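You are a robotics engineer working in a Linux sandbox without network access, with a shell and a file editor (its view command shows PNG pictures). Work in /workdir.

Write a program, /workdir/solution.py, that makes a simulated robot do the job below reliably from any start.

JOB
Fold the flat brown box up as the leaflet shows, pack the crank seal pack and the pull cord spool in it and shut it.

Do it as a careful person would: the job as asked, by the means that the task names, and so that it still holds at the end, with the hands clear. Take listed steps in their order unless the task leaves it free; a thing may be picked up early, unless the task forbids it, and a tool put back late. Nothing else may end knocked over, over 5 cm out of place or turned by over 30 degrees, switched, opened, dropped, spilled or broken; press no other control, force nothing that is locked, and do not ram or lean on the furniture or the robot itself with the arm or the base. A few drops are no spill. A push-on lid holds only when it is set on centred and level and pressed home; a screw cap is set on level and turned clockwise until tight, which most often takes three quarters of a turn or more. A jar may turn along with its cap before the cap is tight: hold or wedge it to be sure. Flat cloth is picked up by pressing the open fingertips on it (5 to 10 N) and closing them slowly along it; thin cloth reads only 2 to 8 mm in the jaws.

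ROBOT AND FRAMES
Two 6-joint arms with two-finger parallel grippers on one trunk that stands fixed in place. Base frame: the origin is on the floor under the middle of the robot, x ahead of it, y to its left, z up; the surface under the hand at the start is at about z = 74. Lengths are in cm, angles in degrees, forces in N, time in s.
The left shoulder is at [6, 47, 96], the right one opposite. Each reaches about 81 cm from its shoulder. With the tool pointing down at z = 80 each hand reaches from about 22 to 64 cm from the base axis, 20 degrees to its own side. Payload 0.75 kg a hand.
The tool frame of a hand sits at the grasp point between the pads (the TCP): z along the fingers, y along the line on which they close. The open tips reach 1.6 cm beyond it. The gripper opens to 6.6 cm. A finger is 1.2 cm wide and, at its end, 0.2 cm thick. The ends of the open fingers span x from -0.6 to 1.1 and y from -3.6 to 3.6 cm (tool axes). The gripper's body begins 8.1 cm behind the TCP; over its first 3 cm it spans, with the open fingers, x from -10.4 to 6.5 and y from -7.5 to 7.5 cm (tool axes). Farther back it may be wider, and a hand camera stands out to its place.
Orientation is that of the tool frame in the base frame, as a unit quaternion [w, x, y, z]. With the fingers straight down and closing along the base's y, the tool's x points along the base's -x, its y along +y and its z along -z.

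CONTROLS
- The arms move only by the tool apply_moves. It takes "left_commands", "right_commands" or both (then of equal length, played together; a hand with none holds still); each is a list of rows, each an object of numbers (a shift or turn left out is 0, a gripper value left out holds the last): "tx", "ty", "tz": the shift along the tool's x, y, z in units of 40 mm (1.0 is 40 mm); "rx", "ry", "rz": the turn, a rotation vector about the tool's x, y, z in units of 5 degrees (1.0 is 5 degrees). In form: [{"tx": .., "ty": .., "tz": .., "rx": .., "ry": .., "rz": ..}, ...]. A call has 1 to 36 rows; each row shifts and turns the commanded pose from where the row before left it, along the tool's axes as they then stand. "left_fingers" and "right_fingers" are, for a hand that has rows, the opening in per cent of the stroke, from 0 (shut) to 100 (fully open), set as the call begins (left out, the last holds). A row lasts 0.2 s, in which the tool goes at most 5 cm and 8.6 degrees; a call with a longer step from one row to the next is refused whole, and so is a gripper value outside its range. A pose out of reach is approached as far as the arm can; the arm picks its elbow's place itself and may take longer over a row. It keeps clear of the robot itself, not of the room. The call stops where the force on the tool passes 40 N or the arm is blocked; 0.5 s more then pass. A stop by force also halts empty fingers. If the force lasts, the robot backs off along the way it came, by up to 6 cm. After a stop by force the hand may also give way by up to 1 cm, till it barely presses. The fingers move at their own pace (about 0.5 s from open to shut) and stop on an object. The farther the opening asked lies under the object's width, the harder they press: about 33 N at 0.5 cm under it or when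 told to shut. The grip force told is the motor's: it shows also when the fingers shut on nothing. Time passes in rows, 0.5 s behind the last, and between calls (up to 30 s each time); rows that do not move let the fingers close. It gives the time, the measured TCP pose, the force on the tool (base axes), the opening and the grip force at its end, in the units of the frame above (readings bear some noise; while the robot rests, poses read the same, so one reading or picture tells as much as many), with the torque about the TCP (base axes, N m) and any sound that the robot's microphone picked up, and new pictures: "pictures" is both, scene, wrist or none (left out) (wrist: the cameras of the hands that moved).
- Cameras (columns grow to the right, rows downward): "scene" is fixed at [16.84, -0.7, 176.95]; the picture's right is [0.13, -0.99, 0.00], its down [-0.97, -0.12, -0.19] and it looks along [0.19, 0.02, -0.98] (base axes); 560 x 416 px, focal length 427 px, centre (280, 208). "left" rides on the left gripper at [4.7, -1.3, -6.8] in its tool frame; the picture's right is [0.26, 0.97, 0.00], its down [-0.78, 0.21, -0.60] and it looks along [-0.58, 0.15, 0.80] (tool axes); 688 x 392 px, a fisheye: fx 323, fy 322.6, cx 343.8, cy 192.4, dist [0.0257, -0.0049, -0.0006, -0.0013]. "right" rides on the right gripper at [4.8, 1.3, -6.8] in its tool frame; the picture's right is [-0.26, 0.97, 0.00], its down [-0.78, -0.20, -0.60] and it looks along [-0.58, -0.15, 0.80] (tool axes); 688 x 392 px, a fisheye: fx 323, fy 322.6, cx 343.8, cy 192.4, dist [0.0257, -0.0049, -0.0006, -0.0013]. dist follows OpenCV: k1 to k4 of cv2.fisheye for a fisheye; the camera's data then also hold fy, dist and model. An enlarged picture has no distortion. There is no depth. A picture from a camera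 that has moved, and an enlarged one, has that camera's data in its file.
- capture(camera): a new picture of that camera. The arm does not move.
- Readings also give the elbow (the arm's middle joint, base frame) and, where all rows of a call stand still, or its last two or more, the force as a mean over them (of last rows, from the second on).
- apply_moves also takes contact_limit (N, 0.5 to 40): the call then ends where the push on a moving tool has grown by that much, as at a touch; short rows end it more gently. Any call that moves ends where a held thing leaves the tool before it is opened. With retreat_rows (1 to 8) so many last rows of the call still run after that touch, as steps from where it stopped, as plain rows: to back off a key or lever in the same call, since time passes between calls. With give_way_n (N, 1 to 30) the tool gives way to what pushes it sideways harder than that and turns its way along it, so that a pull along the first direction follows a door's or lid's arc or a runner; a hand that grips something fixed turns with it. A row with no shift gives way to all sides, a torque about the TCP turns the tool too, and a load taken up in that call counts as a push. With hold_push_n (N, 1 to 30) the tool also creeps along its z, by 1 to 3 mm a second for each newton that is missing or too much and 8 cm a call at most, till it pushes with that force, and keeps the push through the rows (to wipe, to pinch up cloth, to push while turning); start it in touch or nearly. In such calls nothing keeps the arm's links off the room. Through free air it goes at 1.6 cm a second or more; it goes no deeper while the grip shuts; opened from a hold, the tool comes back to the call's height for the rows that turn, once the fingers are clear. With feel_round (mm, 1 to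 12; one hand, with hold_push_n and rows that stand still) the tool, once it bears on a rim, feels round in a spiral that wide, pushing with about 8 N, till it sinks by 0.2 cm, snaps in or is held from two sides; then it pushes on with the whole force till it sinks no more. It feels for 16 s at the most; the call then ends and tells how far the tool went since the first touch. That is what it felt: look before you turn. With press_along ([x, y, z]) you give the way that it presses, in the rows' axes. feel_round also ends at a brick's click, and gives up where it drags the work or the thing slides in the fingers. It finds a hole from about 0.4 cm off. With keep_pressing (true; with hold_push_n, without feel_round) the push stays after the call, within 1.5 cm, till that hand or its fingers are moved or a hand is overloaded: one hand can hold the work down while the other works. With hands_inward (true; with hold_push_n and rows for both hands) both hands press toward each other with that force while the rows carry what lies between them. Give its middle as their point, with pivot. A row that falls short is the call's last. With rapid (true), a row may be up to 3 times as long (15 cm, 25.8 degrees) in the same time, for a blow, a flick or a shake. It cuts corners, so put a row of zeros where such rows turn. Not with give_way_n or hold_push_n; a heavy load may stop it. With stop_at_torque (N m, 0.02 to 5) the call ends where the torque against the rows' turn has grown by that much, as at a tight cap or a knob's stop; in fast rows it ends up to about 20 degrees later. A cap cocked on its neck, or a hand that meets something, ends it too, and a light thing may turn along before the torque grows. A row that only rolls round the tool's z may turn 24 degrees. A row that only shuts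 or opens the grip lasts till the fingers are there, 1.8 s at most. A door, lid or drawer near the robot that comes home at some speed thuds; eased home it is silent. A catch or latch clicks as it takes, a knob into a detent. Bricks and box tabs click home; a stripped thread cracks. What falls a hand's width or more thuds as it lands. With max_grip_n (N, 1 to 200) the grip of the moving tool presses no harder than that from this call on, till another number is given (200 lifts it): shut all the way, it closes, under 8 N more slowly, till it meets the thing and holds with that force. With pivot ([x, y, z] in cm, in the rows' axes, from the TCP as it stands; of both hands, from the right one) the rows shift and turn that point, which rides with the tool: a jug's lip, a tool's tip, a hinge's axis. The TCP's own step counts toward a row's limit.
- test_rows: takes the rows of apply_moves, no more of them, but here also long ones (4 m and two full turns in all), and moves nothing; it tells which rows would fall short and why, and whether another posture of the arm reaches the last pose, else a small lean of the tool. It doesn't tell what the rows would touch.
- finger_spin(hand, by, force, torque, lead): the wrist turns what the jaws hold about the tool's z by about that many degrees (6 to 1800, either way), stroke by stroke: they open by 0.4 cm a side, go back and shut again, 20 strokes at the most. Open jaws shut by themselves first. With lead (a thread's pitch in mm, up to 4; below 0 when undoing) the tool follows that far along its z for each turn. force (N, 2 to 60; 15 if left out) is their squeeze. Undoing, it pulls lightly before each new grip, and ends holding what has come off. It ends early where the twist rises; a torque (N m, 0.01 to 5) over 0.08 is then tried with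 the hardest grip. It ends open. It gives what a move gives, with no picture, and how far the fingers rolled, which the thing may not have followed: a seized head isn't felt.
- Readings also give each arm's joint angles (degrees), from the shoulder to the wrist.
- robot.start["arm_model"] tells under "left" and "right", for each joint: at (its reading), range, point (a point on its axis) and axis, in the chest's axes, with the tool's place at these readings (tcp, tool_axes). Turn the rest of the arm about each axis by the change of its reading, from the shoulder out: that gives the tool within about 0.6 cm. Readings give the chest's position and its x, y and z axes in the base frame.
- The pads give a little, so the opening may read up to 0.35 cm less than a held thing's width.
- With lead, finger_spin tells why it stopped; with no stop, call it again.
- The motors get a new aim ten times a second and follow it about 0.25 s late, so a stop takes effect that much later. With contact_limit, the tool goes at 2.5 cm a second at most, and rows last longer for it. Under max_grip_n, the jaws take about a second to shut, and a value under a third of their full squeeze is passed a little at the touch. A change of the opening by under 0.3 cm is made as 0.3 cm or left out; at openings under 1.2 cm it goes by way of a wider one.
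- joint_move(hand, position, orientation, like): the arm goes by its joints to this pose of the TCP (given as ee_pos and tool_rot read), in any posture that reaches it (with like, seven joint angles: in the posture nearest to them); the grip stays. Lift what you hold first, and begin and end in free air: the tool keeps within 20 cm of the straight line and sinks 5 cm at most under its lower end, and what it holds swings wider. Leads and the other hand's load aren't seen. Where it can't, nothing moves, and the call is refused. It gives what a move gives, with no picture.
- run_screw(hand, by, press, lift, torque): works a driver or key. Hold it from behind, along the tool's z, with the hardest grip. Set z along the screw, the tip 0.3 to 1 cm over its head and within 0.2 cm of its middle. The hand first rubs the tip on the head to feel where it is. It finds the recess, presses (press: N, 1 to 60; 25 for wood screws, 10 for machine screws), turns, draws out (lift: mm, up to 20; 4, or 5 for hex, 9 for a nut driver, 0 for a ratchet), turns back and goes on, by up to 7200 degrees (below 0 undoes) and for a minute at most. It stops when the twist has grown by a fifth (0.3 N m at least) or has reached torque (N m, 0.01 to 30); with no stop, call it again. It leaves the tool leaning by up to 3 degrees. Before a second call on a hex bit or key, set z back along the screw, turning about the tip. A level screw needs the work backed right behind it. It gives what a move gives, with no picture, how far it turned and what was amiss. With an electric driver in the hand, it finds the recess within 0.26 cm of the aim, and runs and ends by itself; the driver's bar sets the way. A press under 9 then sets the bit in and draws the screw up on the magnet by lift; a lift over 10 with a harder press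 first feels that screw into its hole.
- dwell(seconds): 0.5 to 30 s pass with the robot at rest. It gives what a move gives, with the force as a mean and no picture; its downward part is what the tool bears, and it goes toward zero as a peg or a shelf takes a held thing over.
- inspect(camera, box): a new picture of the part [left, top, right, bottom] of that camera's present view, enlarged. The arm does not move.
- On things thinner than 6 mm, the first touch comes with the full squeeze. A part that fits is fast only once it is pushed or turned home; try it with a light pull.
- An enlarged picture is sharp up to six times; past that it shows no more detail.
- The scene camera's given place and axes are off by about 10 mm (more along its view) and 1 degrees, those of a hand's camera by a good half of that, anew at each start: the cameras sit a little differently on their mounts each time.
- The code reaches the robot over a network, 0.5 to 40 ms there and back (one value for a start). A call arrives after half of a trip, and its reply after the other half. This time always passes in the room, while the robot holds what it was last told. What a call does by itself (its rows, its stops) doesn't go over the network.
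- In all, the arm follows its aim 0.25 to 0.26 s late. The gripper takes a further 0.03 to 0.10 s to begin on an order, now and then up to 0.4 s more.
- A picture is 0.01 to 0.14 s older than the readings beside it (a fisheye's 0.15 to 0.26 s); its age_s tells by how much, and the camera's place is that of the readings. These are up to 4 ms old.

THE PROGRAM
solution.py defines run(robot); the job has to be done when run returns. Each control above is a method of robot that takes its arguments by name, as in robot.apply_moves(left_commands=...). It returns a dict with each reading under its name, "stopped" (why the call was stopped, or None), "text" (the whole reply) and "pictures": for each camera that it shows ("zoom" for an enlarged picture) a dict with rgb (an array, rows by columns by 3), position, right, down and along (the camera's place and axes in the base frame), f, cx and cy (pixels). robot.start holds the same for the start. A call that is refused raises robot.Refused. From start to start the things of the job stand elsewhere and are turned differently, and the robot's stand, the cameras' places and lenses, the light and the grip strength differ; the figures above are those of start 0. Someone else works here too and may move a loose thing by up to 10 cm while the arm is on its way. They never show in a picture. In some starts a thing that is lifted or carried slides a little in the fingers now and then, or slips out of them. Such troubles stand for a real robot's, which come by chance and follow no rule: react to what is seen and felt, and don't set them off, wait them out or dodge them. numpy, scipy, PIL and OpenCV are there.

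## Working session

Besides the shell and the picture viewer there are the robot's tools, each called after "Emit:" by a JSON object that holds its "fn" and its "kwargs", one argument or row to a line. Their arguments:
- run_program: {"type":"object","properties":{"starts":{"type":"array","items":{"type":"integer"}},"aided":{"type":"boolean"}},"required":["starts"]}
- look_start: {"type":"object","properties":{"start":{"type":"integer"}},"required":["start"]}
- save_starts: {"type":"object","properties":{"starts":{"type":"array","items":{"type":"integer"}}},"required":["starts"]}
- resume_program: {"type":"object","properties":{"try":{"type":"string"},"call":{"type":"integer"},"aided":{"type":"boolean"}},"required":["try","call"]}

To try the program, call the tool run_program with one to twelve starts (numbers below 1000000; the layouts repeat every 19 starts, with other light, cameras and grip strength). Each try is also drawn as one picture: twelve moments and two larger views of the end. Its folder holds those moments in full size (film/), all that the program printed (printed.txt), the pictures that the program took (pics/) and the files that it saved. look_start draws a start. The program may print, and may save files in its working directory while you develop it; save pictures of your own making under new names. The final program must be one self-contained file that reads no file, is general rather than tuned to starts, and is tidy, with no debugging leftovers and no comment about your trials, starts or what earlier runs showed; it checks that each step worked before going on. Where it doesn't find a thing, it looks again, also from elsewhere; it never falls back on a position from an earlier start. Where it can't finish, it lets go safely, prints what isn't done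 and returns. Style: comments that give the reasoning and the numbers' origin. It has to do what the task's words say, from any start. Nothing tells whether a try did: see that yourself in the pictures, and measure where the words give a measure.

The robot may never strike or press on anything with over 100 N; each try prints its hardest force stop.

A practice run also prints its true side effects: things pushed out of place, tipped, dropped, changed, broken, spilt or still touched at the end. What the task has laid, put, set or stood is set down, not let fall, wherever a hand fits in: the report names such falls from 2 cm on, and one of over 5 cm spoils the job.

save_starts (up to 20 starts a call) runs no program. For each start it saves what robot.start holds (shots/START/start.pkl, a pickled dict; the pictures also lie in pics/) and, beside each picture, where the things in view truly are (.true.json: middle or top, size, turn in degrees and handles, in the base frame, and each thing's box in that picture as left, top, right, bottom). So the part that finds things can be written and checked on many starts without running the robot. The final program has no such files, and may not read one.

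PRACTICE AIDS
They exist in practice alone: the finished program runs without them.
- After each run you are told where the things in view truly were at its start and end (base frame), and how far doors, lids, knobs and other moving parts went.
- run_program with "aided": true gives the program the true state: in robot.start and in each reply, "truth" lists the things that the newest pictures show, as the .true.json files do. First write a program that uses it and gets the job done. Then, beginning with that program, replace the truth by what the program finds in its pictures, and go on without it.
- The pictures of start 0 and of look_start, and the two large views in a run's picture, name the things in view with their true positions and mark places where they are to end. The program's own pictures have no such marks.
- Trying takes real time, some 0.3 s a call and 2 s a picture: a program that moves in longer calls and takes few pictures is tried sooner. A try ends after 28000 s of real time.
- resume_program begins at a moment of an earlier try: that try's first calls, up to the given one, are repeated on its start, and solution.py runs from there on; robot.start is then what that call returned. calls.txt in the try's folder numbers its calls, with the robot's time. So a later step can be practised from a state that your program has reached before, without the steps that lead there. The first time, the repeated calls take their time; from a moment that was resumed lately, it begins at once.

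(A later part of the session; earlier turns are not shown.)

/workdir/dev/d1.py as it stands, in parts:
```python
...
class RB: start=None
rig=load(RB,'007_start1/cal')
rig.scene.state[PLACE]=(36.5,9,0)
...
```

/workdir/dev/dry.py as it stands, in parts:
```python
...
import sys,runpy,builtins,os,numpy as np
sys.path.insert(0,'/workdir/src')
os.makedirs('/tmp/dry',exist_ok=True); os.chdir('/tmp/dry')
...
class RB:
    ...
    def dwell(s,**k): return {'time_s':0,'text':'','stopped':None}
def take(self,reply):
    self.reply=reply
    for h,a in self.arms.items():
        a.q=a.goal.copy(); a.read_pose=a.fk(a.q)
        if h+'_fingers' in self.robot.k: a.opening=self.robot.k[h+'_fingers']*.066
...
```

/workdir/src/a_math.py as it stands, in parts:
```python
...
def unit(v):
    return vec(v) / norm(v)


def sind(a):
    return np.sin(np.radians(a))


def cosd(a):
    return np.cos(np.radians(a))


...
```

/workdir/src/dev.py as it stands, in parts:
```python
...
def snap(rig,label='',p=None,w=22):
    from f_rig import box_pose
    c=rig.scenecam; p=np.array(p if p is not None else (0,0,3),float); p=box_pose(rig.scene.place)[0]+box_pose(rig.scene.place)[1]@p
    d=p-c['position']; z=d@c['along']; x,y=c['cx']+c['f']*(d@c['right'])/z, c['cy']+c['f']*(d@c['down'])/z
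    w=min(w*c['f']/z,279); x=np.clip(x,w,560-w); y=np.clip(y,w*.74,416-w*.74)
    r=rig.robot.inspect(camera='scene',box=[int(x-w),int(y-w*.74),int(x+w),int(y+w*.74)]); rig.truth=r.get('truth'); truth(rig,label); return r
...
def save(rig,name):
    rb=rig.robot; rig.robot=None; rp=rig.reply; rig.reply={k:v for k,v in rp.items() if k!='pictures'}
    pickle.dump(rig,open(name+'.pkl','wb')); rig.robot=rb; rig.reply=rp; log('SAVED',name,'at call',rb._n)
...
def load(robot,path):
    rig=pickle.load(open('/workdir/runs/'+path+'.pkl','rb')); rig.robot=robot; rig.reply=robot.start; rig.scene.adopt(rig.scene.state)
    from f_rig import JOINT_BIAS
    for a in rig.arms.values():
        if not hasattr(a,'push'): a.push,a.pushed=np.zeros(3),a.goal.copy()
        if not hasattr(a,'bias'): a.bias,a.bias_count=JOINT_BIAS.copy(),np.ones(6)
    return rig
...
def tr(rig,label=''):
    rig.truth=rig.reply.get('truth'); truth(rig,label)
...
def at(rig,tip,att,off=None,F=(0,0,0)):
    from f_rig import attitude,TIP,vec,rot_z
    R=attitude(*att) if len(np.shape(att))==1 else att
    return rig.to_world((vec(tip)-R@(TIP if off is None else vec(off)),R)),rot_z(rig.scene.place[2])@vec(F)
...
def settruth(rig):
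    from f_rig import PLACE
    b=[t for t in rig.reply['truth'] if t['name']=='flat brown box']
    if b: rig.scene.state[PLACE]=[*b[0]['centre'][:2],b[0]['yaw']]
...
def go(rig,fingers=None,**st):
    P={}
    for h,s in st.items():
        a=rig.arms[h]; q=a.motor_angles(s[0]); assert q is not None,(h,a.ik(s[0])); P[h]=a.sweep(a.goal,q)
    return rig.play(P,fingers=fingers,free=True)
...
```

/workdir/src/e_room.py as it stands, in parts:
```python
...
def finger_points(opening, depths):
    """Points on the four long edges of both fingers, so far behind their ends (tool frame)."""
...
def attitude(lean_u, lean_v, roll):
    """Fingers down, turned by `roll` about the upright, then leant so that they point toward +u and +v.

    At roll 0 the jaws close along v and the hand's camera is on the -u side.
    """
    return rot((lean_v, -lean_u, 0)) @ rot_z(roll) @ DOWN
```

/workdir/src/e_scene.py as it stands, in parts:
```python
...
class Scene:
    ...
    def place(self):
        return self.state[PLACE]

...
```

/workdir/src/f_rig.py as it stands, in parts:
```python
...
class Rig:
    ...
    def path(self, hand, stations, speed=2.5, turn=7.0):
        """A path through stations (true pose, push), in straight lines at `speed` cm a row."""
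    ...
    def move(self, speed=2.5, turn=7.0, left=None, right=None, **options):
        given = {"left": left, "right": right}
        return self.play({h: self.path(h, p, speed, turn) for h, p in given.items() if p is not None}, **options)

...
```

```bash
cd /workdir && cat > solution.py <<'E'
import sys
sys.path.insert(0,'/workdir/src')
import dev
from f_rig import *
def run(robot):
    rig=load(robot,'007_start1/cal'); L,R=rig.arms['left'],rig.arms['right']
    ar=(10,42,0); v=2
    H=lambda z,f=0: at(rig,(-4,v-2,z),ar,F=(0,0,-f))
    al=(-12,-20,-90); o=vec(.9,3.3,1.6); N=14
    go(rig,left=at(rig,(15.2,v,5),al,o),right=H(4),fingers={'left':6.6,'right':0})
    rig.move(.6,right=[H(.3),H(.3,22)],left=[at(rig,(15.2,v,-.1),al,o,F=(0,0,-4))])
    def arc(a,N=0,T=0,r=5.77,dz=0): return at(rig,(8.65+r*cosd(a),v,r*sind(a)+dz),al,o,F=vec(-cosd(a),0,-sind(a))*N+vec(-sind(a),0,cosd(a))*T)
    rig.move(.3,left=[at(rig,(14.4,v,-.1),al,o,F=(-3,0,-4)),arc(0,N,-3),arc(0,N),arc(8,N,2),arc(16,N,3.8),arc(24,N,4.5),arc(32,12,4.5),arc(40,10,4.5),arc(48,8,4.5),arc(56,6,4.5)]); tr(rig,'up')
    rig.move(.6,left=[arc(45,0,0,dz=-.5,r=6.2),at(rig,(15,v,2.5),al,o)]); tr(rig,'off'); settruth(rig)
    def edge(a,T=4.5,N=2): return at(rig,(8.65+5.77*cosd(a)+.15*sind(a),v,5.77*sind(a)-1.2),al,o,F=vec(-cosd(a),0,-sind(a))*N+vec(-sind(a),0,cosd(a))*T)
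    for a,ts in ((60,(0,3,10,30)),(90,(0,0,3,10,30))):
      for t in ts:
        rig.move(.5,left=[edge(a-25,0,0),edge(a-12,2,1),edge(a)]); tr(rig,('at',a))
        if t: rig.take(robot.dwell(seconds=t)); tr(rig,('held',t))
        rig.move(.8,left=[edge(a-12,2,1),edge(a-32,0,0)]); tr(rig,'off')
    rig.take(robot.dwell(seconds=30)); tr(rig,'30s later')
    snap(rig); save(rig,'e')
E
python3 dev/dry.py | tail -12
```

```text
# 1 28 hands 9.5 plate -0.2 {'left': ([12.0, 1.7, 5.8], [-31, 40, 81, -29, 61, 70]), 'right': ([-4.0, -0.0, 4.0], [65, 44, 87, 52, 11, 22])}
dry ok
```

Emit:
{"fn": "resume_program", "kwargs": {
  "try": "007_start1",
  "call": 15,
  "aided": true
}}

```text
start 1: the program ran to its end; ended at 194 s after 30 calls; force stops 0; side effects: pb is still touched; picture: runs/023_start1/film.png
truly, at the start (base frame, cm): flat brown box middle [32.0, 11.5, 74.1], turned 2.0 degrees; crank seal pack middle [30.2, -30.9, 74.9], turned -1.0 degrees; flat brown box inside top [32.0, 11.6, 74.3], turned 2.0 degrees; pull cord spool middle [34.4, -18.1, 75.0], turned -73.0 degrees; flat brown box front wall middle [32.4, 0.9, 74.1], turned to -0.0 degrees (shut 90.0, open 0.0); flat brown box wall top middle [32.4, -2.3, 74.1], turned to -0.0 degrees (shut 90.0, open 0.0); flat brown box left front ear middle [20.8, 0.9, 74.1], turned to -0.0 degrees (shut 90.0, open 0.0); flat brown box left side middle [20.5, 11.1, 74.1], turned to -0.0 degrees (shut 90.0, open 0.0); flat brown box inner wall middle [32.5, -5.5, 74.1], turned to -0.0 degrees (shut 90.0, open 0.0); flat brown box right front ear middle [43.9, 1.5, 74.1], turned to -0.0 degrees (shut 90.0, open 0.0); flat brown box right side middle [43.6, 11.8, 74.1], turned to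 -0.0 degrees (shut 90.0, open 0.0); flat brown box back wall middle [31.7, 22.0, 74.1], turned to -0.0 degrees (shut 90.0, open 0.0); flat brown box left back ear middle [20.2, 21.4, 74.1], turned to 0.0 degrees (shut 90.0, open 0.0); flat brown box right back ear middle [43.3, 22.1, 74.1], turned to 0.0 degrees (shut 90.0, open 0.0); flat brown box lid middle [31.4, 32.1, 74.1], turned to 0.0 degrees (shut 90.0, open 0.0); flat brown box left lid wing middle [21.0, 32.1, 74.1], turned to 0.0 degrees (shut 90.0, open 0.0)
truly, at the end (base frame, cm): flat brown box middle [31.7, 11.2, 74.1], turned 2.0 degrees; crank seal pack middle [30.2, -30.9, 74.9], turned -1.0 degrees; flat brown box inside top [31.7, 11.4, 74.3], turned 2.0 degrees; pull cord spool middle [34.4, -18.1, 75.0], turned -73.0 degrees; flat brown box right side middle [42.0, 11.5, 76.5], turned to 55.1 degrees (shut 90.0, open 0.0); flat brown box left side middle [20.1, 10.8, 74.2], turned to 0.1 degrees (shut 90.0, open 0.0); flat brown box right back ear middle [41.6, 21.8, 76.5], turned to 0.0 degrees (shut 90.0, open 0.0); flat brown box front wall middle [32.1, 0.6, 74.2], turned to 0.0 degrees (shut 90.0, open 0.0); flat brown box left front ear middle [20.5, 0.5, 74.2], turned to -0.0 degrees (shut 90.0, open 0.0); flat brown box back wall middle [31.3, 21.8, 74.1], turned to 0.1 degrees (shut 90.0, open 0.0); flat brown box right front ear middle [42.4, 1.3, 76.5], turned to -0.0 degrees (shut 90.0, open 0.0); flat brown box wall top middle [32.2, -2.6, 74.2], turned to -0.0 degrees (shut 90.0, open 0.0); flat brown box left back ear middle [19.8, 21.0, 74.2], turned to 0.1 degrees (shut 90.0, open 0.0); flat brown box inner wall middle [32.3, -5.8, 74.2], turned to -0.0 degrees (shut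 90.0, open 0.0); flat brown box right lid wing middle [41.4, 32.5, 74.2], turned to -0.0 degrees (shut 90.0, open 0.0); flat brown box lid middle [31.0, 31.8, 74.2], turned to -0.1 degrees (shut 90.0, open 0.0)
truly, parts that move: flat brown box front wall turns from 90 (shut) to 0 (open) degrees: -0 at the start, -0 to -0 on the way, 0 at the end; flat brown box wall top turns from 90 (shut) to 0 (open) degrees: -0 at the start, -0 to -0 on the way, -0 at the end; flat brown box left front ear turns from 90 (shut) to 0 (open) degrees: -0 at the start, -0 to -0 on the way, -0 at the end; flat brown box left side turns from 90 (shut) to 0 (open) degrees: -0 at the start, -0 to 0.1 on the way, 0.1 at the end; flat brown box inner wall turns from 90 (shut) to 0 (open) degrees: -0 at the start, -0 to -0 on the way, -0 at the end; flat brown box right front ear turns from 90 (shut) to 0 (open) degrees: -0 at the start, -0 to -0 on the way, -0 at the end; flat brown box right side turns from 90 (shut) to 0 (open) degrees: -0 at the start, -0 to 95 on the way, 55.1 at the end; flat brown box back wall turns from 90 (shut) to 0 (open) degrees: -0 at the start, -0 to 0.1 on the way, 0.1 at the end
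```

```bash
cd /workdir && cat $(ls -d runs/* | tail -1)/log.txt | cut -c1-120
```

```text
#2 t26.5 L[11.99  1.66  5.84] e[-0.05  0.01  0.  ] F[-7  4  0] o6.6 R[-4. -0.  4.] e[ 0.27 -0.25 -0.25] F[-3 -3  3] o0.0
#3 t30.2 L[11.99  1.66  0.74] e[-0.13  0.09  0.12] F[-6  6 13] o6.5 R[-4.  -0.   0.3] e[ 0.31 -0.19  0.02] F[ 4 11 22] o
#4 t36.8 L[8.67 1.66 5.62] e[-0.16  0.11  0.04] F[13 -2  0] o6.6
TRUTH up ([31.8, 11.4, 74.1], 2.0, 0) {'+side': 55.0}
#5 t39.0 L[11.79  1.66  3.34] e[-0.05 -0.08  0.09] F[-7  4  0] o6.6
TRUTH off ([31.8, 11.4, 74.1], 2.0, 0) {'+side': 23.8}
#6 t41.5 L[8.45 1.66 4.63] e[ 0.32 -0.16  0.44] F[11 -3  0] o6.6
TRUTH ('at', 60) ([31.8, 11.4, 74.1], 2.0, 0) {'+side': 55.6}
#7 t43.0 L[10.6   1.66  2.35] e[ 0.05 -0.11 -0.08] F[-7  5  2] o6.6
TRUTH off ([31.8, 11.4, 74.1], 2.0, 0) {'+side': 26.1}
#8 t45.2 L[8.45 1.66 4.63] e[ 0.11 -0.06  0.21] F[12 -3 -2] o6.6
TRUTH ('at', 60) ([31.8, 11.3, 74.1], 2.0, 0) {'+side': 56.9}
TRUTH ('held', 3) ([31.8, 11.3, 74.1], 2.0, 0) {'+side': 57.8}
#10 t50.3 L[10.6   1.66  2.35] e[-0.14 -0.03 -0.05] F[-5  3  1] o6.6
TRUTH off ([31.8, 11.3, 74.1], 2.0, 0) {'+side': 30.5}
#11 t52.4 L[8.45 1.66 4.63] e[ 0.13 -0.12  0.33] F[11 -4  0] o6.6
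TRUTH ('at', 60) ([31.8, 11.3, 74.1], 2.0, 0) {'+side': 57.4}
TRUTH ('held', 10) ([31.8, 11.3, 74.1], 2.0, 0) {'+side': 59.2}
#13 t64.5 L[10.6   1.66  2.35] e[-0.04 -0.13 -0.07] F[-5  3  2] o6.6
TRUTH off ([31.8, 11.3, 74.1], 2.0, 0) {'+side': 32.6}
#14 t66.6 L[8.45 1.66 4.63] e[ 0.08 -0.15  0.31] F[11 -3 -1] o6.6
TRUTH ('at', 60) ([31.8, 11.3, 74.1], 2.0, 0) {'+side': 57.3}
TRUTH ('held', 30) ([31.7, 11.2, 74.1], 2.0, 0) {'+side': 61.0}
#16 t98.8 L[10.6   1.66  2.35] e[ 0.02 -0.09  0.04] F[-6  5  1] o6.6
TRUTH off ([31.7, 11.2, 74.1], 2.0, 0) {'+side': 33.9}
#17 t102.1 L[5.59 1.66 5.41] e[-0.03  0.03  0.06] F[10 -3 -1] o6.6
TRUTH ('at', 90) ([31.7, 11.2, 74.1], 2.0, 0) {'+side': 89.8}
#18 t103.7 L[8.62 1.66 4.53] e[-0.08  0.1  -0.16] F[-6  4  1] o6.6
TRUTH off ([31.7, 11.2, 74.1], 2.0, 0) {'+side': 56.1}
#19 t105.8 L[5.59 1.66 5.41] e[0.1  0.08 0.04] F[ 8 -2 -1] o6.6
TRUTH ('at', 90) ([31.7, 11.2, 74.1], 2.0, 0) {'+side': 88.4}
#20 t107.4 L[8.62 1.66 4.53] e[-0.09  0.08 -0.14] F[-7  5  1] o6.6
TRUTH off ([31.7, 11.2, 74.1], 2.0, 0) {'+side': 56.2}
#21 t109.5 L[5.59 1.66 5.41] e[-0.16  0.07  0.03] F[10 -3 -2] o6.6
TRUTH ('at', 90) ([31.7, 11.2, 74.1], 2.0, 0) {'+side': 91.2}
TRUTH ('held', 3) ([31.7, 11.2, 74.1], 2.0, 0) {'+side': 92.4}
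#23 t114.6 L[8.62 1.66 4.53] e[-0.13  0.1  -0.12] F[-6  4  1] o6.6
TRUTH off ([31.7, 11.2, 74.1], 2.0, 0) {'+side': 56.5}
#24 t116.7 L[5.59 1.66 5.41] e[-0.16  0.08  0.07] F[ 9 -4  0] o6.6
TRUTH ('at', 90) ([31.7, 11.2, 74.1], 2.0, 0) {'+side': 91.4}
TRUTH ('held', 10) ([31.7, 11.2, 74.1], 2.0, 0) {'+side': 94.0}
#26 t128.9 L[8.62 1.66 4.53] e[-0.05 -0.04 -0.05] F[-1  1  2] o6.6
TRUTH off ([31.7, 11.2, 74.1], 2.0, 0) {'+side': 55.8}
#27 t131.0 L[5.59 1.66 5.41] e[-0.27 -0.06  0.04] F[ 8 -4 -1] o6.6
TRUTH ('at', 90) ([31.7, 11.2, 74.1], 2.0, 0) {'+side': 92.8}
TRUTH ('held', 30) ([31.7, 11.2, 74.1], 2.0, 0) {'+side': 95.0}
#29 t163.1 L[8.62 1.66 4.53] e[-0.11  0.04 -0.15] F[-6  4  2] o6.6
TRUTH off ([31.7, 11.2, 74.1], 2.0, 0) {'+side': 56.2}
TRUTH 30s later ([31.7, 11.2, 74.1], 2.0, 0) {'+side': 55.1}
TRUTH  ([31.7, 11.2, 74.1], 2.0, 0) {'+side': 55.1}
SAVED e at call 31
```

```bash
cd /workdir
cat > solution.py <<'E'
import sys
sys.path.insert(0,'/workdir/src')
import dev
from f_rig import *
def run(robot):
    rig=load(robot,'023_start1/e'); L,R=rig.arms['left'],rig.arms['right']
    v=2; al=(-12,-20,-90); o=vec(.9,3.3,1.6)
    rig.move(.8,left=[at(rig,(15,v,3.5),al,o)]); tr(rig,'rest after 95')
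    rig.move(1.5,left=[at(rig,(15,v,9),al,o)],right=[at(rig,(-4,0,3),(10,42,0)),at(rig,(-3,-5,3),(10,42,0))])
    ar=(10,42,0); al=(0,-25,0); o=vec(.9,0,1.6)
    go(rig,left=at(rig,(15,v,9),al,o),fingers={'left':0})
    rig.move(.6,right=[at(rig,(-3,-5,.3),ar),at(rig,(-3,-5,.3),ar,F=(0,0,-20))])
    def face(a,T=3,r=4.3): return at(rig,(8.65+r*cosd(a)+.15*sind(a),v,.15+r*sind(a)-.15*cosd(a)),al,o,F=vec(-sind(a),0,cosd(a))*T)
    rig.move(1.5,left=[at(rig,(14,v,4),al,o),face(80,1)])
    last=80
    for a,t in ((100,3),(120,0),(120,3),(140,0),(140,3),(160,3),(176,3),(176,20)):
        rig.move(.6,left=[face(b) for b in np.arange(last+10,a+1,10)]+[face(a)]); tr(rig,('at',a))
        if t: rig.take(robot.dwell(seconds=t)); tr(rig,('held',t))
        last=int(.64*(a-8))
        rig.move(.9,left=[face(b,0) for b in np.arange(a-10,max(last,80),-10)]+[face(max(last-5,80),0),at(rig,(min(14,10.5+5.8*cosd(last)),v,4.4),al,o)]); tr(rig,'off')
        last=max(last,80)
    rig.take(robot.dwell(seconds=30)); tr(rig,'30s later')
    snap(rig); save(rig,'e')
E
python3 dev/dry.py | tail -12; cat > dev/waist.py <<'E'
import json,sys,numpy as np
for l in open(sys.argv[1]+'/dyn.jsonl'):
    d=json.loads(l)
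    if d['h']==sys.argv[2] and d['moved']: print(d['n'],np.round(np.array(d['aim'])-d['q'],2))
E
python3 dev/waist.py runs/023_start1 left | head -24
```

```text
dry ok
2 [ 0.14  0.51 -0.1  -0.12 -0.24  0.32]
3 [-0.14  1.24  0.3   0.89 -0.69 -0.41]
4 [-1.08 -1.08  1.08 -0.07 -0.22 -0.49]
5 [ 0.14  0.62 -0.2   0.43 -0.16 -0.26]
6 [-0.95 -1.2   1.08  0.07  0.06 -0.09]
7 [ 0.1   0.37 -0.07  0.55 -0.43 -0.03]
8 [-0.88 -1.39  0.95 -0.09 -0.12  0.03]
10 [ 0.2   0.66 -0.54  0.46 -0.32 -0.44]
11 [-0.84 -1.13  0.69  0.09  0.25 -0.32]
13 [ 0.2   0.56 -0.4   0.59 -0.13 -0.44]
14 [-0.79 -1.21  0.8   0.06  0.08 -0.38]
16 [ 0.11  0.53 -0.1   0.48 -0.58 -0.26]
17 [-0.9  -1.15  0.83  0.33 -0.18 -0.92]
18 [-0.08  0.47 -0.49  0.75 -0.   -0.51]
19 [-0.99 -1.18  0.9   0.18 -0.08 -0.25]
20 [ 0.03  0.47 -0.36  0.46 -0.11 -0.38]
21 [-0.74 -1.06  0.67  0.07 -0.16 -0.59]
23 [-0.01  0.59 -0.56  0.62 -0.02 -0.6 ]
24 [-0.8  -0.86  0.34  0.38  0.19 -0.72]
26 [ 0.11  0.43 -0.06  0.38 -0.29 -0.18]
27 [-0.52 -1.06  0.69  0.09 -0.12 -0.27]
29 [ 0.01  0.44 -0.39  0.69 -0.09 -0.72]
```

Emit:
{"fn": "resume_program", "kwargs": {
  "try": "023_start1",
  "call": 45,
  "aided": true
}}

```text
start 1: the program ran to its end; ended at 321 s after 29 calls; force stops 0; side effects: pb is still touched; picture: runs/024_start1/film.png
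truly, at the start (base frame, cm): flat brown box middle [32.0, 11.5, 74.1], turned 2.0 degrees; crank seal pack middle [30.2, -30.9, 74.9], turned -1.0 degrees; flat brown box inside top [32.0, 11.6, 74.3], turned 2.0 degrees; pull cord spool middle [34.4, -18.1, 75.0], turned -73.0 degrees; flat brown box front wall middle [32.4, 0.9, 74.1], turned to -0.0 degrees (shut 90.0, open 0.0); flat brown box wall top middle [32.4, -2.3, 74.1], turned to -0.0 degrees (shut 90.0, open 0.0); flat brown box left front ear middle [20.8, 0.9, 74.1], turned to -0.0 degrees (shut 90.0, open 0.0); flat brown box left side middle [20.5, 11.1, 74.1], turned to -0.0 degrees (shut 90.0, open 0.0); flat brown box inner wall middle [32.5, -5.5, 74.1], turned to -0.0 degrees (shut 90.0, open 0.0); flat brown box right front ear middle [43.9, 1.5, 74.1], turned to -0.0 degrees (shut 90.0, open 0.0); flat brown box right side middle [43.6, 11.8, 74.1], turned to -0.0 degrees (shut 90.0, open 0.0); flat brown box back wall middle [31.7, 22.0, 74.1], turned to -0.0 degrees (shut 90.0, open 0.0); flat brown box left back ear middle [20.2, 21.4, 74.1], turned to 0.0 degrees (shut 90.0, open 0.0); flat brown box right back ear middle [43.3, 22.1, 74.1], turned to 0.0 degrees (shut 90.0, open 0.0); flat brown box lid middle [31.4, 32.1, 74.1], turned to 0.0 degrees (shut 90.0, open 0.0); flat brown box left lid wing middle [21.0, 32.1, 74.1], turned to 0.0 degrees (shut 90.0, open 0.0)
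truly, at the end (base frame, cm): flat brown box middle [30.9, 10.1, 74.1], turned 3.0 degrees; crank seal pack middle [30.2, -30.9, 74.9], turned -1.0 degrees; flat brown box inside top [30.9, 10.2, 74.3], turned 3.0 degrees; pull cord spool middle [34.4, -18.1, 75.0], turned -73.0 degrees; flat brown box right side middle [39.5, 10.5, 77.1], turned to 89.3 degrees (shut 90.0, open 0.0); flat brown box front wall middle [31.4, -0.5, 74.2], turned to 0.0 degrees (shut 90.0, open 0.0); flat brown box right back ear middle [40.1, 20.6, 77.0], turned to -20.5 degrees (shut 90.0, open 0.0); flat brown box wall top middle [31.5, -3.7, 74.2], turned to -0.0 degrees (shut 90.0, open 0.0); flat brown box left front ear middle [19.8, -0.7, 74.2], turned to 0.0 degrees (shut 90.0, open 0.0); flat brown box left side middle [19.3, 9.5, 74.2], turned to 0.1 degrees (shut 90.0, open 0.0); flat brown box inner wall middle [31.7, -6.9, 74.2], turned to -0.0 degrees (shut 90.0, open 0.0); flat brown box right front ear middle [41.1, 0.5, 77.0], turned to -20.5 degrees (shut 90.0, open 0.0); flat brown box back wall middle [30.4, 20.6, 74.1], turned to 0.0 degrees (shut 90.0, open 0.0); flat brown box right lid wing middle [40.3, 31.5, 74.2], turned to 0.0 degrees (shut 90.0, open 0.0); flat brown box left back ear middle [18.8, 19.8, 74.2], turned to 0.1 degrees (shut 90.0, open 0.0); flat brown box lid middle [29.9, 30.7, 74.2], turned to -0.0 degrees (shut 90.0, open 0.0)
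truly, parts that move: flat brown box front wall turns from 90 (shut) to 0 (open) degrees: -0 at the start, -0 to -0 on the way, 0 at the end; flat brown box wall top turns from 90 (shut) to 0 (open) degrees: -0 at the start, -0 to -0 on the way, -0 at the end; flat brown box left front ear turns from 90 (shut) to 0 (open) degrees: -0 at the start, -0 to -0 on the way, 0 at the end; flat brown box left side turns from 90 (shut) to 0 (open) degrees: -0 at the start, -0 to 0.1 on the way, 0.1 at the end; flat brown box inner wall turns from 90 (shut) to 0 (open) degrees: -0 at the start, -0 to -0 on the way, -0 at the end; flat brown box right front ear turns from 90 (shut) to 0 (open) degrees: -0 at the start, -41.7 to -0 on the way, -20.5 at the end; flat brown box right side turns from 90 (shut) to 0 (open) degrees: -0 at the start, -0 to 150.2 on the way, 89.3 at the end; flat brown box back wall turns from 90 (shut) to 0 (open) degrees: -0 at the start, -0 to 0.1 on the way, 0 at the end
```

```bash
cd /workdir && d=$(ls -d runs/* | tail -1); cat $d/log.txt | cut -c1-120; python3 dev/waist.py $d left
```

```text
#2 t195.1 L[11.79  1.66  4.34] e[-0.16  0.05 -0.17] F[-8  4  1] o6.6
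TRUTH rest after 95 ([31.7, 11.2, 74.1], 2.0, 0) {'+side': 55.1}
#3 t198.0 L[11.79  1.66  9.84] e[0.05 0.09 0.04] F[-1  1 -2] o6.6 R[-3. -5.  3.] e[ 0.22 -0.03 -0.15] F[ 4  6 -5] o0.0
#4 t200.9 L[15.49  2.    9.  ] e[-0.03 -0.1   0.04] F[ 8 -4 -2] o0.0
#5 t203.9 R[-3.  -5.   0.3] e[ 0.3  -0.28  0.07] F[ 4  7 21] o0.0
#6 t205.8 L[10.03  2.    4.36] e[ 0.41 -0.02  0.6 ] F[ 9 -2  0] o0.0
#7 t207.5 L[8.54 2.   4.41] e[ 0.06 -0.08  0.71] F[3 0 3] o0.0
TRUTH ('at', 100) ([31.1, 10.2, 74.1], 2.0, 0) {'+side': 92.4}
TRUTH ('held', 3) ([31.1, 10.1, 74.1], 2.0, 0) {'+side': 93.6}
#9 t213.0 L[14.06  2.    4.4 ] e[-0.23 -0.08 -0.17] F[-7  3  1] o0.0
TRUTH off ([31.1, 10.1, 74.1], 2.0, 0) {'+side': 55.1}
#10 t216.5 L[7.12 2.   3.95] e[ 0.04 -0.07  0.51] F[ 7 -2  0] o0.0
TRUTH ('at', 120) ([31.1, 10.1, 74.1], 2.0, 0) {'+side': 109.2}
#11 t218.7 L[12.88  2.    4.4 ] e[-0.2  -0.1  -0.13] F[-7  3  1] o0.0
TRUTH off ([31.1, 10.1, 74.1], 2.0, 0) {'+side': 58.4}
#12 t221.8 L[7.12 2.   3.95] e[ 0.02 -0.07  0.51] F[ 7 -2  0] o0.0
TRUTH ('at', 120) ([31.1, 10.1, 74.1], 2.0, 0) {'+side': 109.6}
TRUTH ('held', 3) ([31.1, 10.1, 74.1], 2.0, 0) {'+side': 110.5}
#14 t227.5 L[12.88  2.    4.4 ] e[-0.27 -0.01 -0.28] F[-7  3  2] o0.0
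TRUTH off ([31.1, 10.1, 74.1], 2.0, 0) {'+side': 63.2}
#15 t231.4 L[5.94 2.   3.03] e[-0.06  0.01 -0.1 ] F[ 4 -1  5] o0.0
TRUTH ('at', 140) ([31.1, 10.1, 74.1], 2.0, 0) {'+side': 134.7}
#16 t233.8 L[11.6  2.   4.4] e[-0.23 -0.02 -0.28] F[-6  5  1] o0.0
TRUTH off ([31.1, 10.1, 74.1], 2.0, 0) {'+side': 70.3, '+back ear': -1.2, '+front ear': -1.2}
#17 t237.2 L[5.94 2.   3.03] e[-0.05 -0.03 -0.07] F[ 5 -1  4] o0.0
TRUTH ('at', 140) ([31.0, 10.1, 74.1], 2.0, 0) {'+side': 135.0, '+back ear': -1.2, '+front ear': -1.2}
TRUTH ('held', 3) ([31.0, 10.1, 74.1], 2.0, 0) {'+side': 136.1, '+back ear': -3.0, '+front ear': -3.0}
#19 t243.1 L[11.6  2.   4.4] e[-0.39 -0.08 -0.19] F[-6  3  1] o0.0
TRUTH off ([31.0, 10.1, 74.1], 2.0, 0) {'+side': 78.3, '+back ear': -1.1, '+front ear': -1.1}
#20 t247.3 L[5.15 2.   1.76] e[ 0.9  -0.14  0.7 ] F[ 9 -1  9] o0.0
TRUTH ('at', 160) ([31.0, 10.1, 74.1], 2.0, 0) {'+side': 139.0, '+back ear': -7.4, '+front ear': -7.4}
TRUTH ('held', 3) ([31.0, 10.1, 74.1], 2.0, 0) {'+side': 141.7, '+back ear': -14.3, '+front ear': -14.3}
#22 t253.2 L[10.28  2.    4.4 ] e[-0.38 -0.01 -0.16] F[-6  4  1] o0.0
TRUTH off ([31.0, 10.1, 74.1], 2.0, 0) {'+side': 83.0, '+back ear': -1.1, '+front ear': -1.0}
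#23 t257.3 L[4.86 2.   0.6 ] e[ 1.55 -0.3   1.27] F[11 -1 13] o0.0
TRUTH ('at', 176) ([31.0, 10.1, 74.1], 2.0, 0) {'+side': 142.4, '+back ear': -15.4, '+front ear': -15.4}
TRUTH ('held', 3) ([31.0, 10.1, 74.1], 2.0, 0) {'+side': 144.0, '+back ear': -20.5, '+front ear': -20.6}
#25 t263.4 L[9.29 2.   4.4 ] e[-0.3  -0.04 -0.16] F[-7  4  2] o0.0
TRUTH off ([31.0, 10.1, 74.1], 2.0, 0) {'+side': 89.6, '+back ear': -6.7, '+front ear': -6.7}
#26 t267.1 L[4.86 2.   0.6 ] e[ 1.35 -0.4   1.27] F[10 -2 15] o0.0
TRUTH ('at', 176) ([31.0, 10.1, 74.1], 2.0, 0) {'+side': 144.0, '+back ear': -20.1, '+front ear': -20.1}
TRUTH ('held', 20) ([30.9, 10.1, 74.1], 3.0, 0) {'+side': 150.2, '+back ear': -41.6, '+front ear': -41.7}
#28 t290.2 L[9.29 2.   4.4 ] e[-0.23 -0.06 -0.19] F[-6  3  1] o0.0
TRUTH off ([30.9, 10.1, 74.1], 3.0, 0) {'+side': 89.4, '+back ear': -20.5, '+front ear': -20.5}
TRUTH 30s later ([30.9, 10.1, 74.1], 3.0, 0) {'+side': 89.3, '+back ear': -20.5, '+front ear': -20.5}
TRUTH  ([30.9, 10.1, 74.1], 3.0, 0) {'+side': 89.3, '+back ear': -20.5, '+front ear': -20.5}
SAVED e at call 30
2 [ 0.11  0.47 -0.46  0.44 -0.03 -0.62]
3 [-0.07 -1.53 -0.68  0.54  0.35 -0.74]
4 [-0.03 -1.77  0.4   0.93 -0.48 -1.26]
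6 [-0.67 -0.96  0.59  0.75 -0.31 -0.81]
7 [-0.67 -0.3   0.17  1.16  0.09 -1.01]
9 [ 0.16  0.5  -0.58  1.14  0.1  -0.65]
10 [-0.68 -0.48  0.31  1.5  -0.04 -1.43]
11 [ 0.22  0.54 -0.5   0.92  0.14 -0.47]
12 [-0.67 -0.47  0.27  1.53 -0.01 -1.45]
14 [ 0.21  0.59 -0.97  1.15  0.63 -0.76]
15 [-0.47  0.92  0.55  1.07 -0.04 -0.83]
16 [ 0.18  0.41 -0.56  0.97  0.19 -0.82]
17 [-0.46  0.96  0.45  1.49  0.15 -1.31]
19 [ 0.4   0.64 -0.72  0.74  0.18 -0.45]
20 [-0.96  1.59  1.07  1.49  0.13 -0.9 ]
22 [ 0.2   0.73 -0.94  1.38  0.24 -1.16]
23 [-1.12  2.06  1.51  1.17  0.18 -0.47]
25 [ 0.24  0.68 -0.81  1.24  0.32 -0.8 ]
26 [-0.91  2.15  1.21  1.94  0.38 -1.31]
28 [ 0.24  0.54 -0.56  0.93  0.19 -0.29]
```

```bash
cd /workdir
cat > dev/ops0.py <<'E'
import sys
sys.path.insert(0,'/workdir/src')
import dev
from f_rig import *
def low(al,op,sel):
    Rm=attitude(*al); P=finger_points(op,[0]); W=P@Rm.T; P=P[sel(P,W)]; W=P@Rm.T; return P[W[:,2]<W[:,2].min()+.03].mean(0)
def side(rig,s,ph,al,hh,ah,hp,v=0,N=14,top=137):
    o=low(al,6.6,lambda P,W:(s*W[:,0]>s*W[:,0].mean())&(np.abs(P[:,1])<3.4))
    H=lambda z,f=0: at(rig,(*hp,z),ah,F=(0,0,-f)); m=vec(s,1,1)
    P=lambda u,z,F=(0,0,0): at(rig,(s*u,v,z),al,o,F=m*F)
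    def arc(a,N=0,T=0,r=5.77,h=0): return P(8.65+r*cosd(a)+h*sind(a),r*sind(a)+h-h*cosd(a),vec(-cosd(a),0,-sind(a))*N+vec(-sind(a),0,cosd(a))*T)
    go(rig,fingers={ph:6.6,hh:0},**{ph:P(15.2,9),hh:H(9)})
    rig.move(2,**{ph:[P(15.2,1.5)],hh:[H(1.5)]},free=True)
    rig.move(.5,**{hh:[H(.3),H(.3,22)],ph:[P(15.2,-.1,(0,0,-4))]})
    rig.move(.35,**{ph:[P(14.4,-.1,(-3,0,-4)),arc(0,N,-3),arc(0,N),arc(8,N,1),arc(16,N,2),arc(24,N,2.5),arc(32,12,3),arc(40,10,3),arc(48,8,3),arc(56,6,3)]}); tr(rig,'up')
    rig.move(.6,**{ph:[P(10.5,4.7,(-4,0,-1))]+[arc(a,0,4.5,4.5,.15) for a in (90,105,120,top)]},wait=15); tr(rig,'top')
    rig.move(.9,**{ph:[arc(a,0,2,4.5,.15) for a in (120,100)]+[P(11.5,4.7),P(11.5,9)]})
    rig.move(2,**{hh:[H(.5),H(9)]}); tr(rig,'off'); settruth(rig)
def drag(rig,place,pl=(0,19),pr=(0,-4)):
    al,ar=(0,-15,0),(0,15,0); S=lambda z,f=0: dict(left=[at(rig,(*pl,z),al,F=(0,0,-f))],right=[at(rig,(*pr,z),ar,F=(0,0,-f))])
    go(rig,fingers={'left':0,'right':0},**{h:p[0] for h,p in S(9).items()})
    rig.move(2,**S(1.5),free=True); rig.move(.5,**S(.3,7))
    a=rig.scene.place.copy(); d=vec(place)-a; st={'left':[],'right':[]}
    for t in np.linspace(0,1,5)[1:]:
        rig.scene.state[PLACE]=a+d*t
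        for h,p in S(.3,7).items(): st[h].append((p[0][0],p[0][1]+3*np.r_[unit(d[:2]),0]))
    rig.move(.8,**st); rig.move(.8,**S(.5)); rig.move(2,**S(9)); settruth(rig); tr(rig,'dragged')
E
cat > solution.py <<'E'
import sys
sys.path.insert(0,'/workdir/dev')
from ops0 import *
def run(robot):
    rig=load(robot,'007_start1/cal')
    side(rig,1,'left',(-12,-20,-90),'right',(10,30,0),(-3.5,-2),v=1.5)
    drag(rig,(39,6,10))
    side(rig,-1,'right',(10,15,90),'left',(-5,-35,0),(3.5,2),v=-1.5)
    snap(rig); save(rig,'e')
E
python3 dev/dry.py | tail -12
```

```text
# 14 13 hands 0.7 plate 4.9 {'right': ([-12.0, -1.1, 9.7], [66, 32, 85, 2, 45, -29]), 'left': ([3.5, 2.0, 9.0], [-34, 30, 97, -49, 39, -13])}
# 16 11 hands 8.6 plate 0.4 {'left': ([3.5, 2.0, 0.3], [-34, 41, 97, -61, 32, 3]), 'right': ([-12.0, -1.1, 0.6], [66, 42, 87, 2, 33, -29])}
dry ok
```

```bash
cd /workdir && sed -i 's/    go(rig,fingers={ph:6.6,hh:0},\*\*{ph:P(15.2,9),hh:H(9)})/    go(rig,fingers={hh:0},**{hh:H(9)}); go(rig,fingers={ph:6.6},**{ph:P(15.2,9)})/' dev/ops0.py && python3 dev/dry.py
```

```text
# 16 13 hands 0.7 plate 4.9 {'right': ([-12.0, -1.1, 9.7], [66, 32, 85, 2, 45, -29])}
# 18 11 hands 8.6 plate 0.4 {'left': ([3.5, 2.0, 0.3], [-34, 41, 97, -61, 32, 3]), 'right': ([-12.0, -1.1, 0.6], [66, 42, 87, 2, 33, -29])}
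dry ok
```

```bash
cd /workdir && sed -i 's/    go(rig,fingers={hh:0},\*\*{hh:H(9)}); go(rig,fingers={ph:6.6},\*\*{ph:P(15.2,9)})/    go(rig,fingers={ph:6.6},**{ph:P(15.2,9)}); go(rig,fingers={hh:0},**{hh:H(9)})/' dev/ops0.py && python3 dev/dry.py
```

```text
# 18 11 hands 8.6 plate 0.4 {'left': ([3.5, 2.0, 0.3], [-34, 41, 97, -61, 32, 3]), 'right': ([-12.0, -1.1, 0.6], [66, 42, 87, 2, 33, -29])}
dry ok
```

Emit:
{"fn": "resume_program", "kwargs": {
  "try": "007_start1",
  "call": 15,
  "aided": true
}}

```text
start 1: the program ran to its end; ended at 91 s after 23 calls; force stops 0; side effects: none; picture: runs/025_start1/film.png
truly, at the start (base frame, cm): flat brown box middle [32.0, 11.5, 74.1], turned 2.0 degrees; crank seal pack middle [30.2, -30.9, 74.9], turned -1.0 degrees; flat brown box inside top [32.0, 11.6, 74.3], turned 2.0 degrees; pull cord spool middle [34.4, -18.1, 75.0], turned -73.0 degrees; flat brown box front wall middle [32.4, 0.9, 74.1], turned to -0.0 degrees (shut 90.0, open 0.0); flat brown box wall top middle [32.4, -2.3, 74.1], turned to -0.0 degrees (shut 90.0, open 0.0); flat brown box left front ear middle [20.8, 0.9, 74.1], turned to -0.0 degrees (shut 90.0, open 0.0); flat brown box left side middle [20.5, 11.1, 74.1], turned to -0.0 degrees (shut 90.0, open 0.0); flat brown box inner wall middle [32.5, -5.5, 74.1], turned to -0.0 degrees (shut 90.0, open 0.0); flat brown box right front ear middle [43.9, 1.5, 74.1], turned to -0.0 degrees (shut 90.0, open 0.0); flat brown box right side middle [43.6, 11.8, 74.1], turned to -0.0 degrees (shut 90.0, open 0.0); flat brown box back wall middle [31.7, 22.0, 74.1], turned to -0.0 degrees (shut 90.0, open 0.0); flat brown box left back ear middle [20.2, 21.4, 74.1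], turned to 0.0 degrees (shut 90.0, open 0.0); flat brown box right back ear middle [43.3, 22.1, 74.1], turned to 0.0 degrees (shut 90.0, open 0.0); flat brown box lid middle [31.4, 32.1, 74.1], turned to 0.0 degrees (shut 90.0, open 0.0); flat brown box left lid wing middle [21.0, 32.1, 74.1], turned to 0.0 degrees (shut 90.0, open 0.0)
truly, at the end (base frame, cm): flat brown box middle [38.2, 7.2, 74.1], turned 9.0 degrees; crank seal pack middle [30.2, -30.9, 74.9], turned -1.0 degrees; flat brown box inside top [38.2, 7.4, 74.3], turned 9.0 degrees; pull cord spool middle [34.4, -18.1, 75.0], turned -73.0 degrees; flat brown box right side middle [48.3, 8.8, 76.6], turned to 56.3 degrees (shut 90.0, open 0.0); flat brown box left side middle [26.8, 5.4, 74.7], turned to 9.9 degrees (shut 90.0, open 0.0); flat brown box right back ear middle [46.7, 18.9, 76.6], turned to 0.5 degrees (shut 90.0, open 0.0); flat brown box back wall middle [36.6, 17.6, 74.1], turned to 0.0 degrees (shut 90.0, open 0.0); flat brown box left front ear middle [28.4, -4.7, 74.7], turned to 0.0 degrees (shut 90.0, open 0.0); flat brown box left back ear middle [25.2, 15.5, 74.7], turned to 0.2 degrees (shut 90.0, open 0.0); flat brown box right front ear middle [49.9, -1.4, 76.6], turned to -0.0 degrees (shut 90.0, open 0.0); flat brown box front wall middle [39.8, -3.3, 74.2], turned to 0.1 degrees (shut 90.0, open 0.0); flat brown box wall top middle [40.3, -6.5, 74.2], turned to 0.0 degrees (shut 90.0, open 0.0); flat brown box lid middle [35.0, 27.6, 74.1], turned to -0.0 degrees (shut 90.0, open 0.0); flat brown box inner wall middle [40.8, -9.6, 74.2], turned to 0.0 degrees (shut 90.0, open 0.0); flat brown box right lid wing middle [45.2, 29.5, 74.2], turned to 0.3 degrees (shut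 90.0, open 0.0)
truly, parts that move: flat brown box front wall turns from 90 (shut) to 0 (open) degrees: -0 at the start, -0 to 0.1 on the way, 0.1 at the end; flat brown box wall top turns from 90 (shut) to 0 (open) degrees: -0 at the start, -0 to -0 on the way, 0 at the end; flat brown box left front ear turns from 90 (shut) to 0 (open) degrees: -0 at the start, -0 to -0 on the way, 0 at the end; flat brown box left side turns from 90 (shut) to 0 (open) degrees: -0 at the start, -0 to 9.9 on the way, 9.9 at the end; flat brown box inner wall turns from 90 (shut) to 0 (open) degrees: -0 at the start, -0 to -0 on the way, 0 at the end; flat brown box right front ear turns from 90 (shut) to 0 (open) degrees: -0 at the start, -0 to -0 on the way, -0 at the end; flat brown box right side turns from 90 (shut) to 0 (open) degrees: -0 at the start, -0 to 114.3 on the way, 56.3 at the end; flat brown box back wall turns from 90 (shut) to 0 (open) degrees: -0 at the start, -0 to 0.1 on the way, 0 at the end
```

```bash
cd /workdir && d=$(ls -d runs/* | tail -1); cat $d/log.txt | cut -c1-150; ls $d/pics | tail -2
```

```text
#2 t26.9 L[11.99  1.16  9.84] e[-0.1  -0.08 -0.18] F[-8  5 -1] o6.6
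#3 t28.9 R[-3.5 -2.   9. ] e[ 0.12 -0.19 -0.24] F[-4 -7  2] o0.0
#4 t30.2 L[11.99  1.16  2.34] e[-0.03 -0.04  0.11] F[ 3 -1  2] o6.6 R[-3.5 -2.   1.5] e[ 0.16 -0.29 -0.24] F[-3 -7  2] o0.0
#5 t33.0 L[11.99  1.16  0.74] e[-0.09  0.24  0.1 ] F[-7  7 13] o6.5 R[-3.5 -2.   0.3] e[ 0.34 -0.16 -0.02] F[ 7 16 23] o0.0
#6 t39.6 L[8.67 1.16 5.62] e[-0.1   0.33 -0.1 ] F[12 -3 -1] o6.6
TRUTH up ([31.7, 11.4, 74.1], 3.0, 0) {'+side': 50.8}
#7 t45.7 L[2.25 1.16 4.17] e[0.34 0.08 2.  ] F[-2 10 18] o6.5
TRUTH top ([31.7, 11.3, 74.1], 2.0, 0) {'+side': 114.3}
#8 t48.9 L[8.29 1.16 9.84] e[ 0.01  0.11 -0.  ] F[-2  0 -4] o6.6
#9 t52.0 R[-3.5 -2.   9. ] e[ 0.17 -0.14 -0.21] F[ 0  0 -4] o0.0
TRUTH off ([31.7, 11.2, 74.1], 2.0, 0) {'+side': 56.3}
#10 t55.1 L[-0. 19.  9.] e[ 0.05 -0.09 -0.07] F[ 5 -3 -2] o0.0 R[-0. -4.  9.] e[-0.    0.11 -0.11] F[-6 -8  1] o0.0
#11 t56.5 L[-0.  19.   1.5] e[-0.13 -0.09  0.17] F[ 1 -1  2] o0.0 R[-0.  -4.   1.5] e[-0.01  0.06  0.13] F[1 2 3] o0.0
#12 t57.6 L[-0.  19.   0.3] e[-0.28  0.08 -0.09] F[ 1  3 12] o0.0 R[-0.  -4.   0.3] e[-0.14 -0.22 -0.07] F[-1 -4 12] o0.0
#13 t60.6 L[-0.  19.   0.3] e[-0.03  0.01 -0.08] F[-5  6  7] o0.0 R[-0.  -4.   0.3] e[-0.09  0.11 -0.07] F[-10  -5   9] o0.0
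#14 t61.7 L[-0.  19.   0.5] e[-0.03 -0.2   0.12] F[ 1 -1 -4] o0.0 R[-0.  -4.   0.5] e[0.01 0.23 0.16] F[ 5  3 -4] o0.0
#15 t63.3 L[-0. 19.  9.] e[ 0.04  0.1  -0.03] F[-1  0 -4] o0.0 R[-0. -4.  9.] e[-0.06  0.17 -0.15] F[-1  0 -3] o0.0
TRUTH dragged ([38.3, 6.9, 74.1], 9.0, 0) {'+side': 56.3}
#16 t66.6 R[-11.96  -1.1    9.69] e[-0.15  0.11 -0.28] F[ 6  8 -2] o6.6
#17 t68.2 L[3.5 2.  9. ] e[-0.14  0.38 -0.16] F[-5  4  1] o0.0
#18 t69.5 L[3.5 2.  1.5] e[-0.11  0.08 -0.05] F[-5  4  4] o0.0 R[-11.96  -1.1    2.19] e[-0.15  0.07 -0.05] F[1 1 2] o6.6
#19 t72.3 L[3.5 2.  0.3] e[-0.01 -0.09  0.06] F[ 9 -8 23] o0.0 R[-11.96  -1.1    0.59] e[-0.22 -0.17  0.02] F[-2 -3 13] o6.5
#20 t78.9 R[-8.64 -1.1   5.47] e[ 1.03 -0.76 -0.17] F[-3 -3 -2] o6.6
TRUTH up ([38.5, 7.1, 74.1], 9.0, 0) {'+side': 56.3, '-side': 9.9}
#21 t85.1 R[-2.22 -1.1   4.02] e[ 0.43 -0.55 -0.47] F[-5 -5  1] o6.6
TRUTH top ([38.5, 7.1, 74.1], 9.0, 0) {'+side': 56.3, '-side': 9.9}
#22 t88.2 R[-8.26 -1.1   9.69] e[-0.12 -0.   -0.22] F[-1  0 -4] o6.6
#23 t91.4 L[3.5 2.  9. ] e[-0.14 -0.07  0.01] F[-1  1 -4] o0.0
TRUTH off ([38.2, 7.2, 74.1], 9.0, 0) {'+side': 56.3, '-side': 9.9}
TRUTH  ([38.2, 7.2, 74.1], 9.0, 0) {'+side': 56.3, '-side': 9.9}
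SAVED e at call 24
053_zoom.json
053_zoom.png
```

```bash
cd /workdir && cat >> dev/ops0.py <<'E'
def ang(rig,name):
    if hasattr(builtins,'DRY'): return None
    for t in rig.reply['truth']:
        if t['name'][15:].replace('right ','+').replace('left ','-')==name: return t['now']
import builtins
def side(rig,s,ph,al,hh,ah,hp,a0,v=0,N=14,top=137):
    o=low(al,6.6,lambda P,W:(s*W[:,0]>s*W[:,0].mean())&(np.abs(P[:,1])<3.4))
    H=lambda z,f=0: at(rig,(*hp,z),ah,F=(0,0,-f)); m=vec(s,1,1); nm='+side' if s>0 else '-side'
    P=lambda u,z,F=(0,0,0): at(rig,(s*u,v,z),al,o,F=m*F)
    def arc(a,N=0,T=0,r=5.77,h=0,dz=0): return P(8.65+r*cosd(a)+h*sind(a),r*sind(a)+h-h*cosd(a)-dz,vec(-cosd(a),0,-sind(a))*N+vec(-sind(a),0,cosd(a))*T)
    go(rig,fingers={ph:6.6},**{ph:P(15.2,9)}); go(rig,fingers={hh:0},**{hh:H(9)})
    rig.move(2,**{ph:[P(15.2,1.5)],hh:[H(1.5)]},free=True)
    rig.move(.5,**{hh:[H(.3),H(.3,22)]})
    for k in range(5):
        if a0>=30: break
        a1=20 if a0<3 else 45 if a0<14 else 70; h0=5.77*sind(a0); dz=min(h0+.1,1.8); dn=(0,0,-4 if h0<.3 else 0)
        n=lambda a: N*np.interp(a,(10,70),(1,.35))
        rig.move(.5,**{ph:[P(15.2,h0-dz,dn),P(8.8+5.77*cosd(a0),h0-dz,dn)]})
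        rig.move(.35,**{ph:[arc(a0,n(a0),0,dz=dz)]+[arc(a,n(a),min(.2*(a-a0),4),dz=dz) for a in np.linspace(a0,a1,5)[1:]]},wait=8); tr(rig,('up',a1))
        rig.move(.8,**{ph:[arc(a1*.7,0,0,6.2,dz=dz),P(15.2,1.5)]}); tr(rig,'off'); settruth(rig)
        a0=ang(rig,nm) if ang(rig,nm) is not None else .55*a1
    z=min(5.77*sind(a0)-1.5,4)
    rig.move(.8,**{ph:[P(15.2,z),P(9+5.77*cosd(a0),z)]})
    rig.move(.5,**{ph:[arc(a,2,min(.15*(a-a0),4),dz=1.4,h=.15) for a in np.linspace(a0+8,90,4)]+[arc(a,0,4.5,4.4,.15) for a in (105,120,top)]},wait=18); tr(rig,'top')
    rig.move(.9,**{ph:[arc(a,0,2,4.5,.15) for a in (120,100)]+[P(11.5,4.7),P(11.5,9)]})
    rig.move(2,**{hh:[H(.5),H(9)]}); tr(rig,'off'); settruth(rig)
E
cat > solution.py <<'E'
import sys
sys.path.insert(0,'/workdir/dev')
from ops0 import *
def run(robot):
    rig=load(robot,'007_start1/cal')
    side(rig,1,'left',(-12,-20,-90),'right',(10,30,0),(-3.5,-2),0,v=1.5)
    drag(rig,(39,6,10))
    side(rig,-1,'right',(10,15,90),'left',(-5,-35,0),(3.5,2),0,v=-1.5)
    snap(rig); save(rig,'e')
E
python3 dev/dry.py | tail -12
```

```text
# 29 6 hands 8.3 plate 0.4 {'right': ([-11.3, -1.1, 0.6], [65, 42, 86, 2, 34, -30])}
# 32 6 hands 8.2 plate 0.4 {'right': ([-11.2, -1.1, 0.6], [65, 42, 86, 2, 34, -30])}
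dry ok
```

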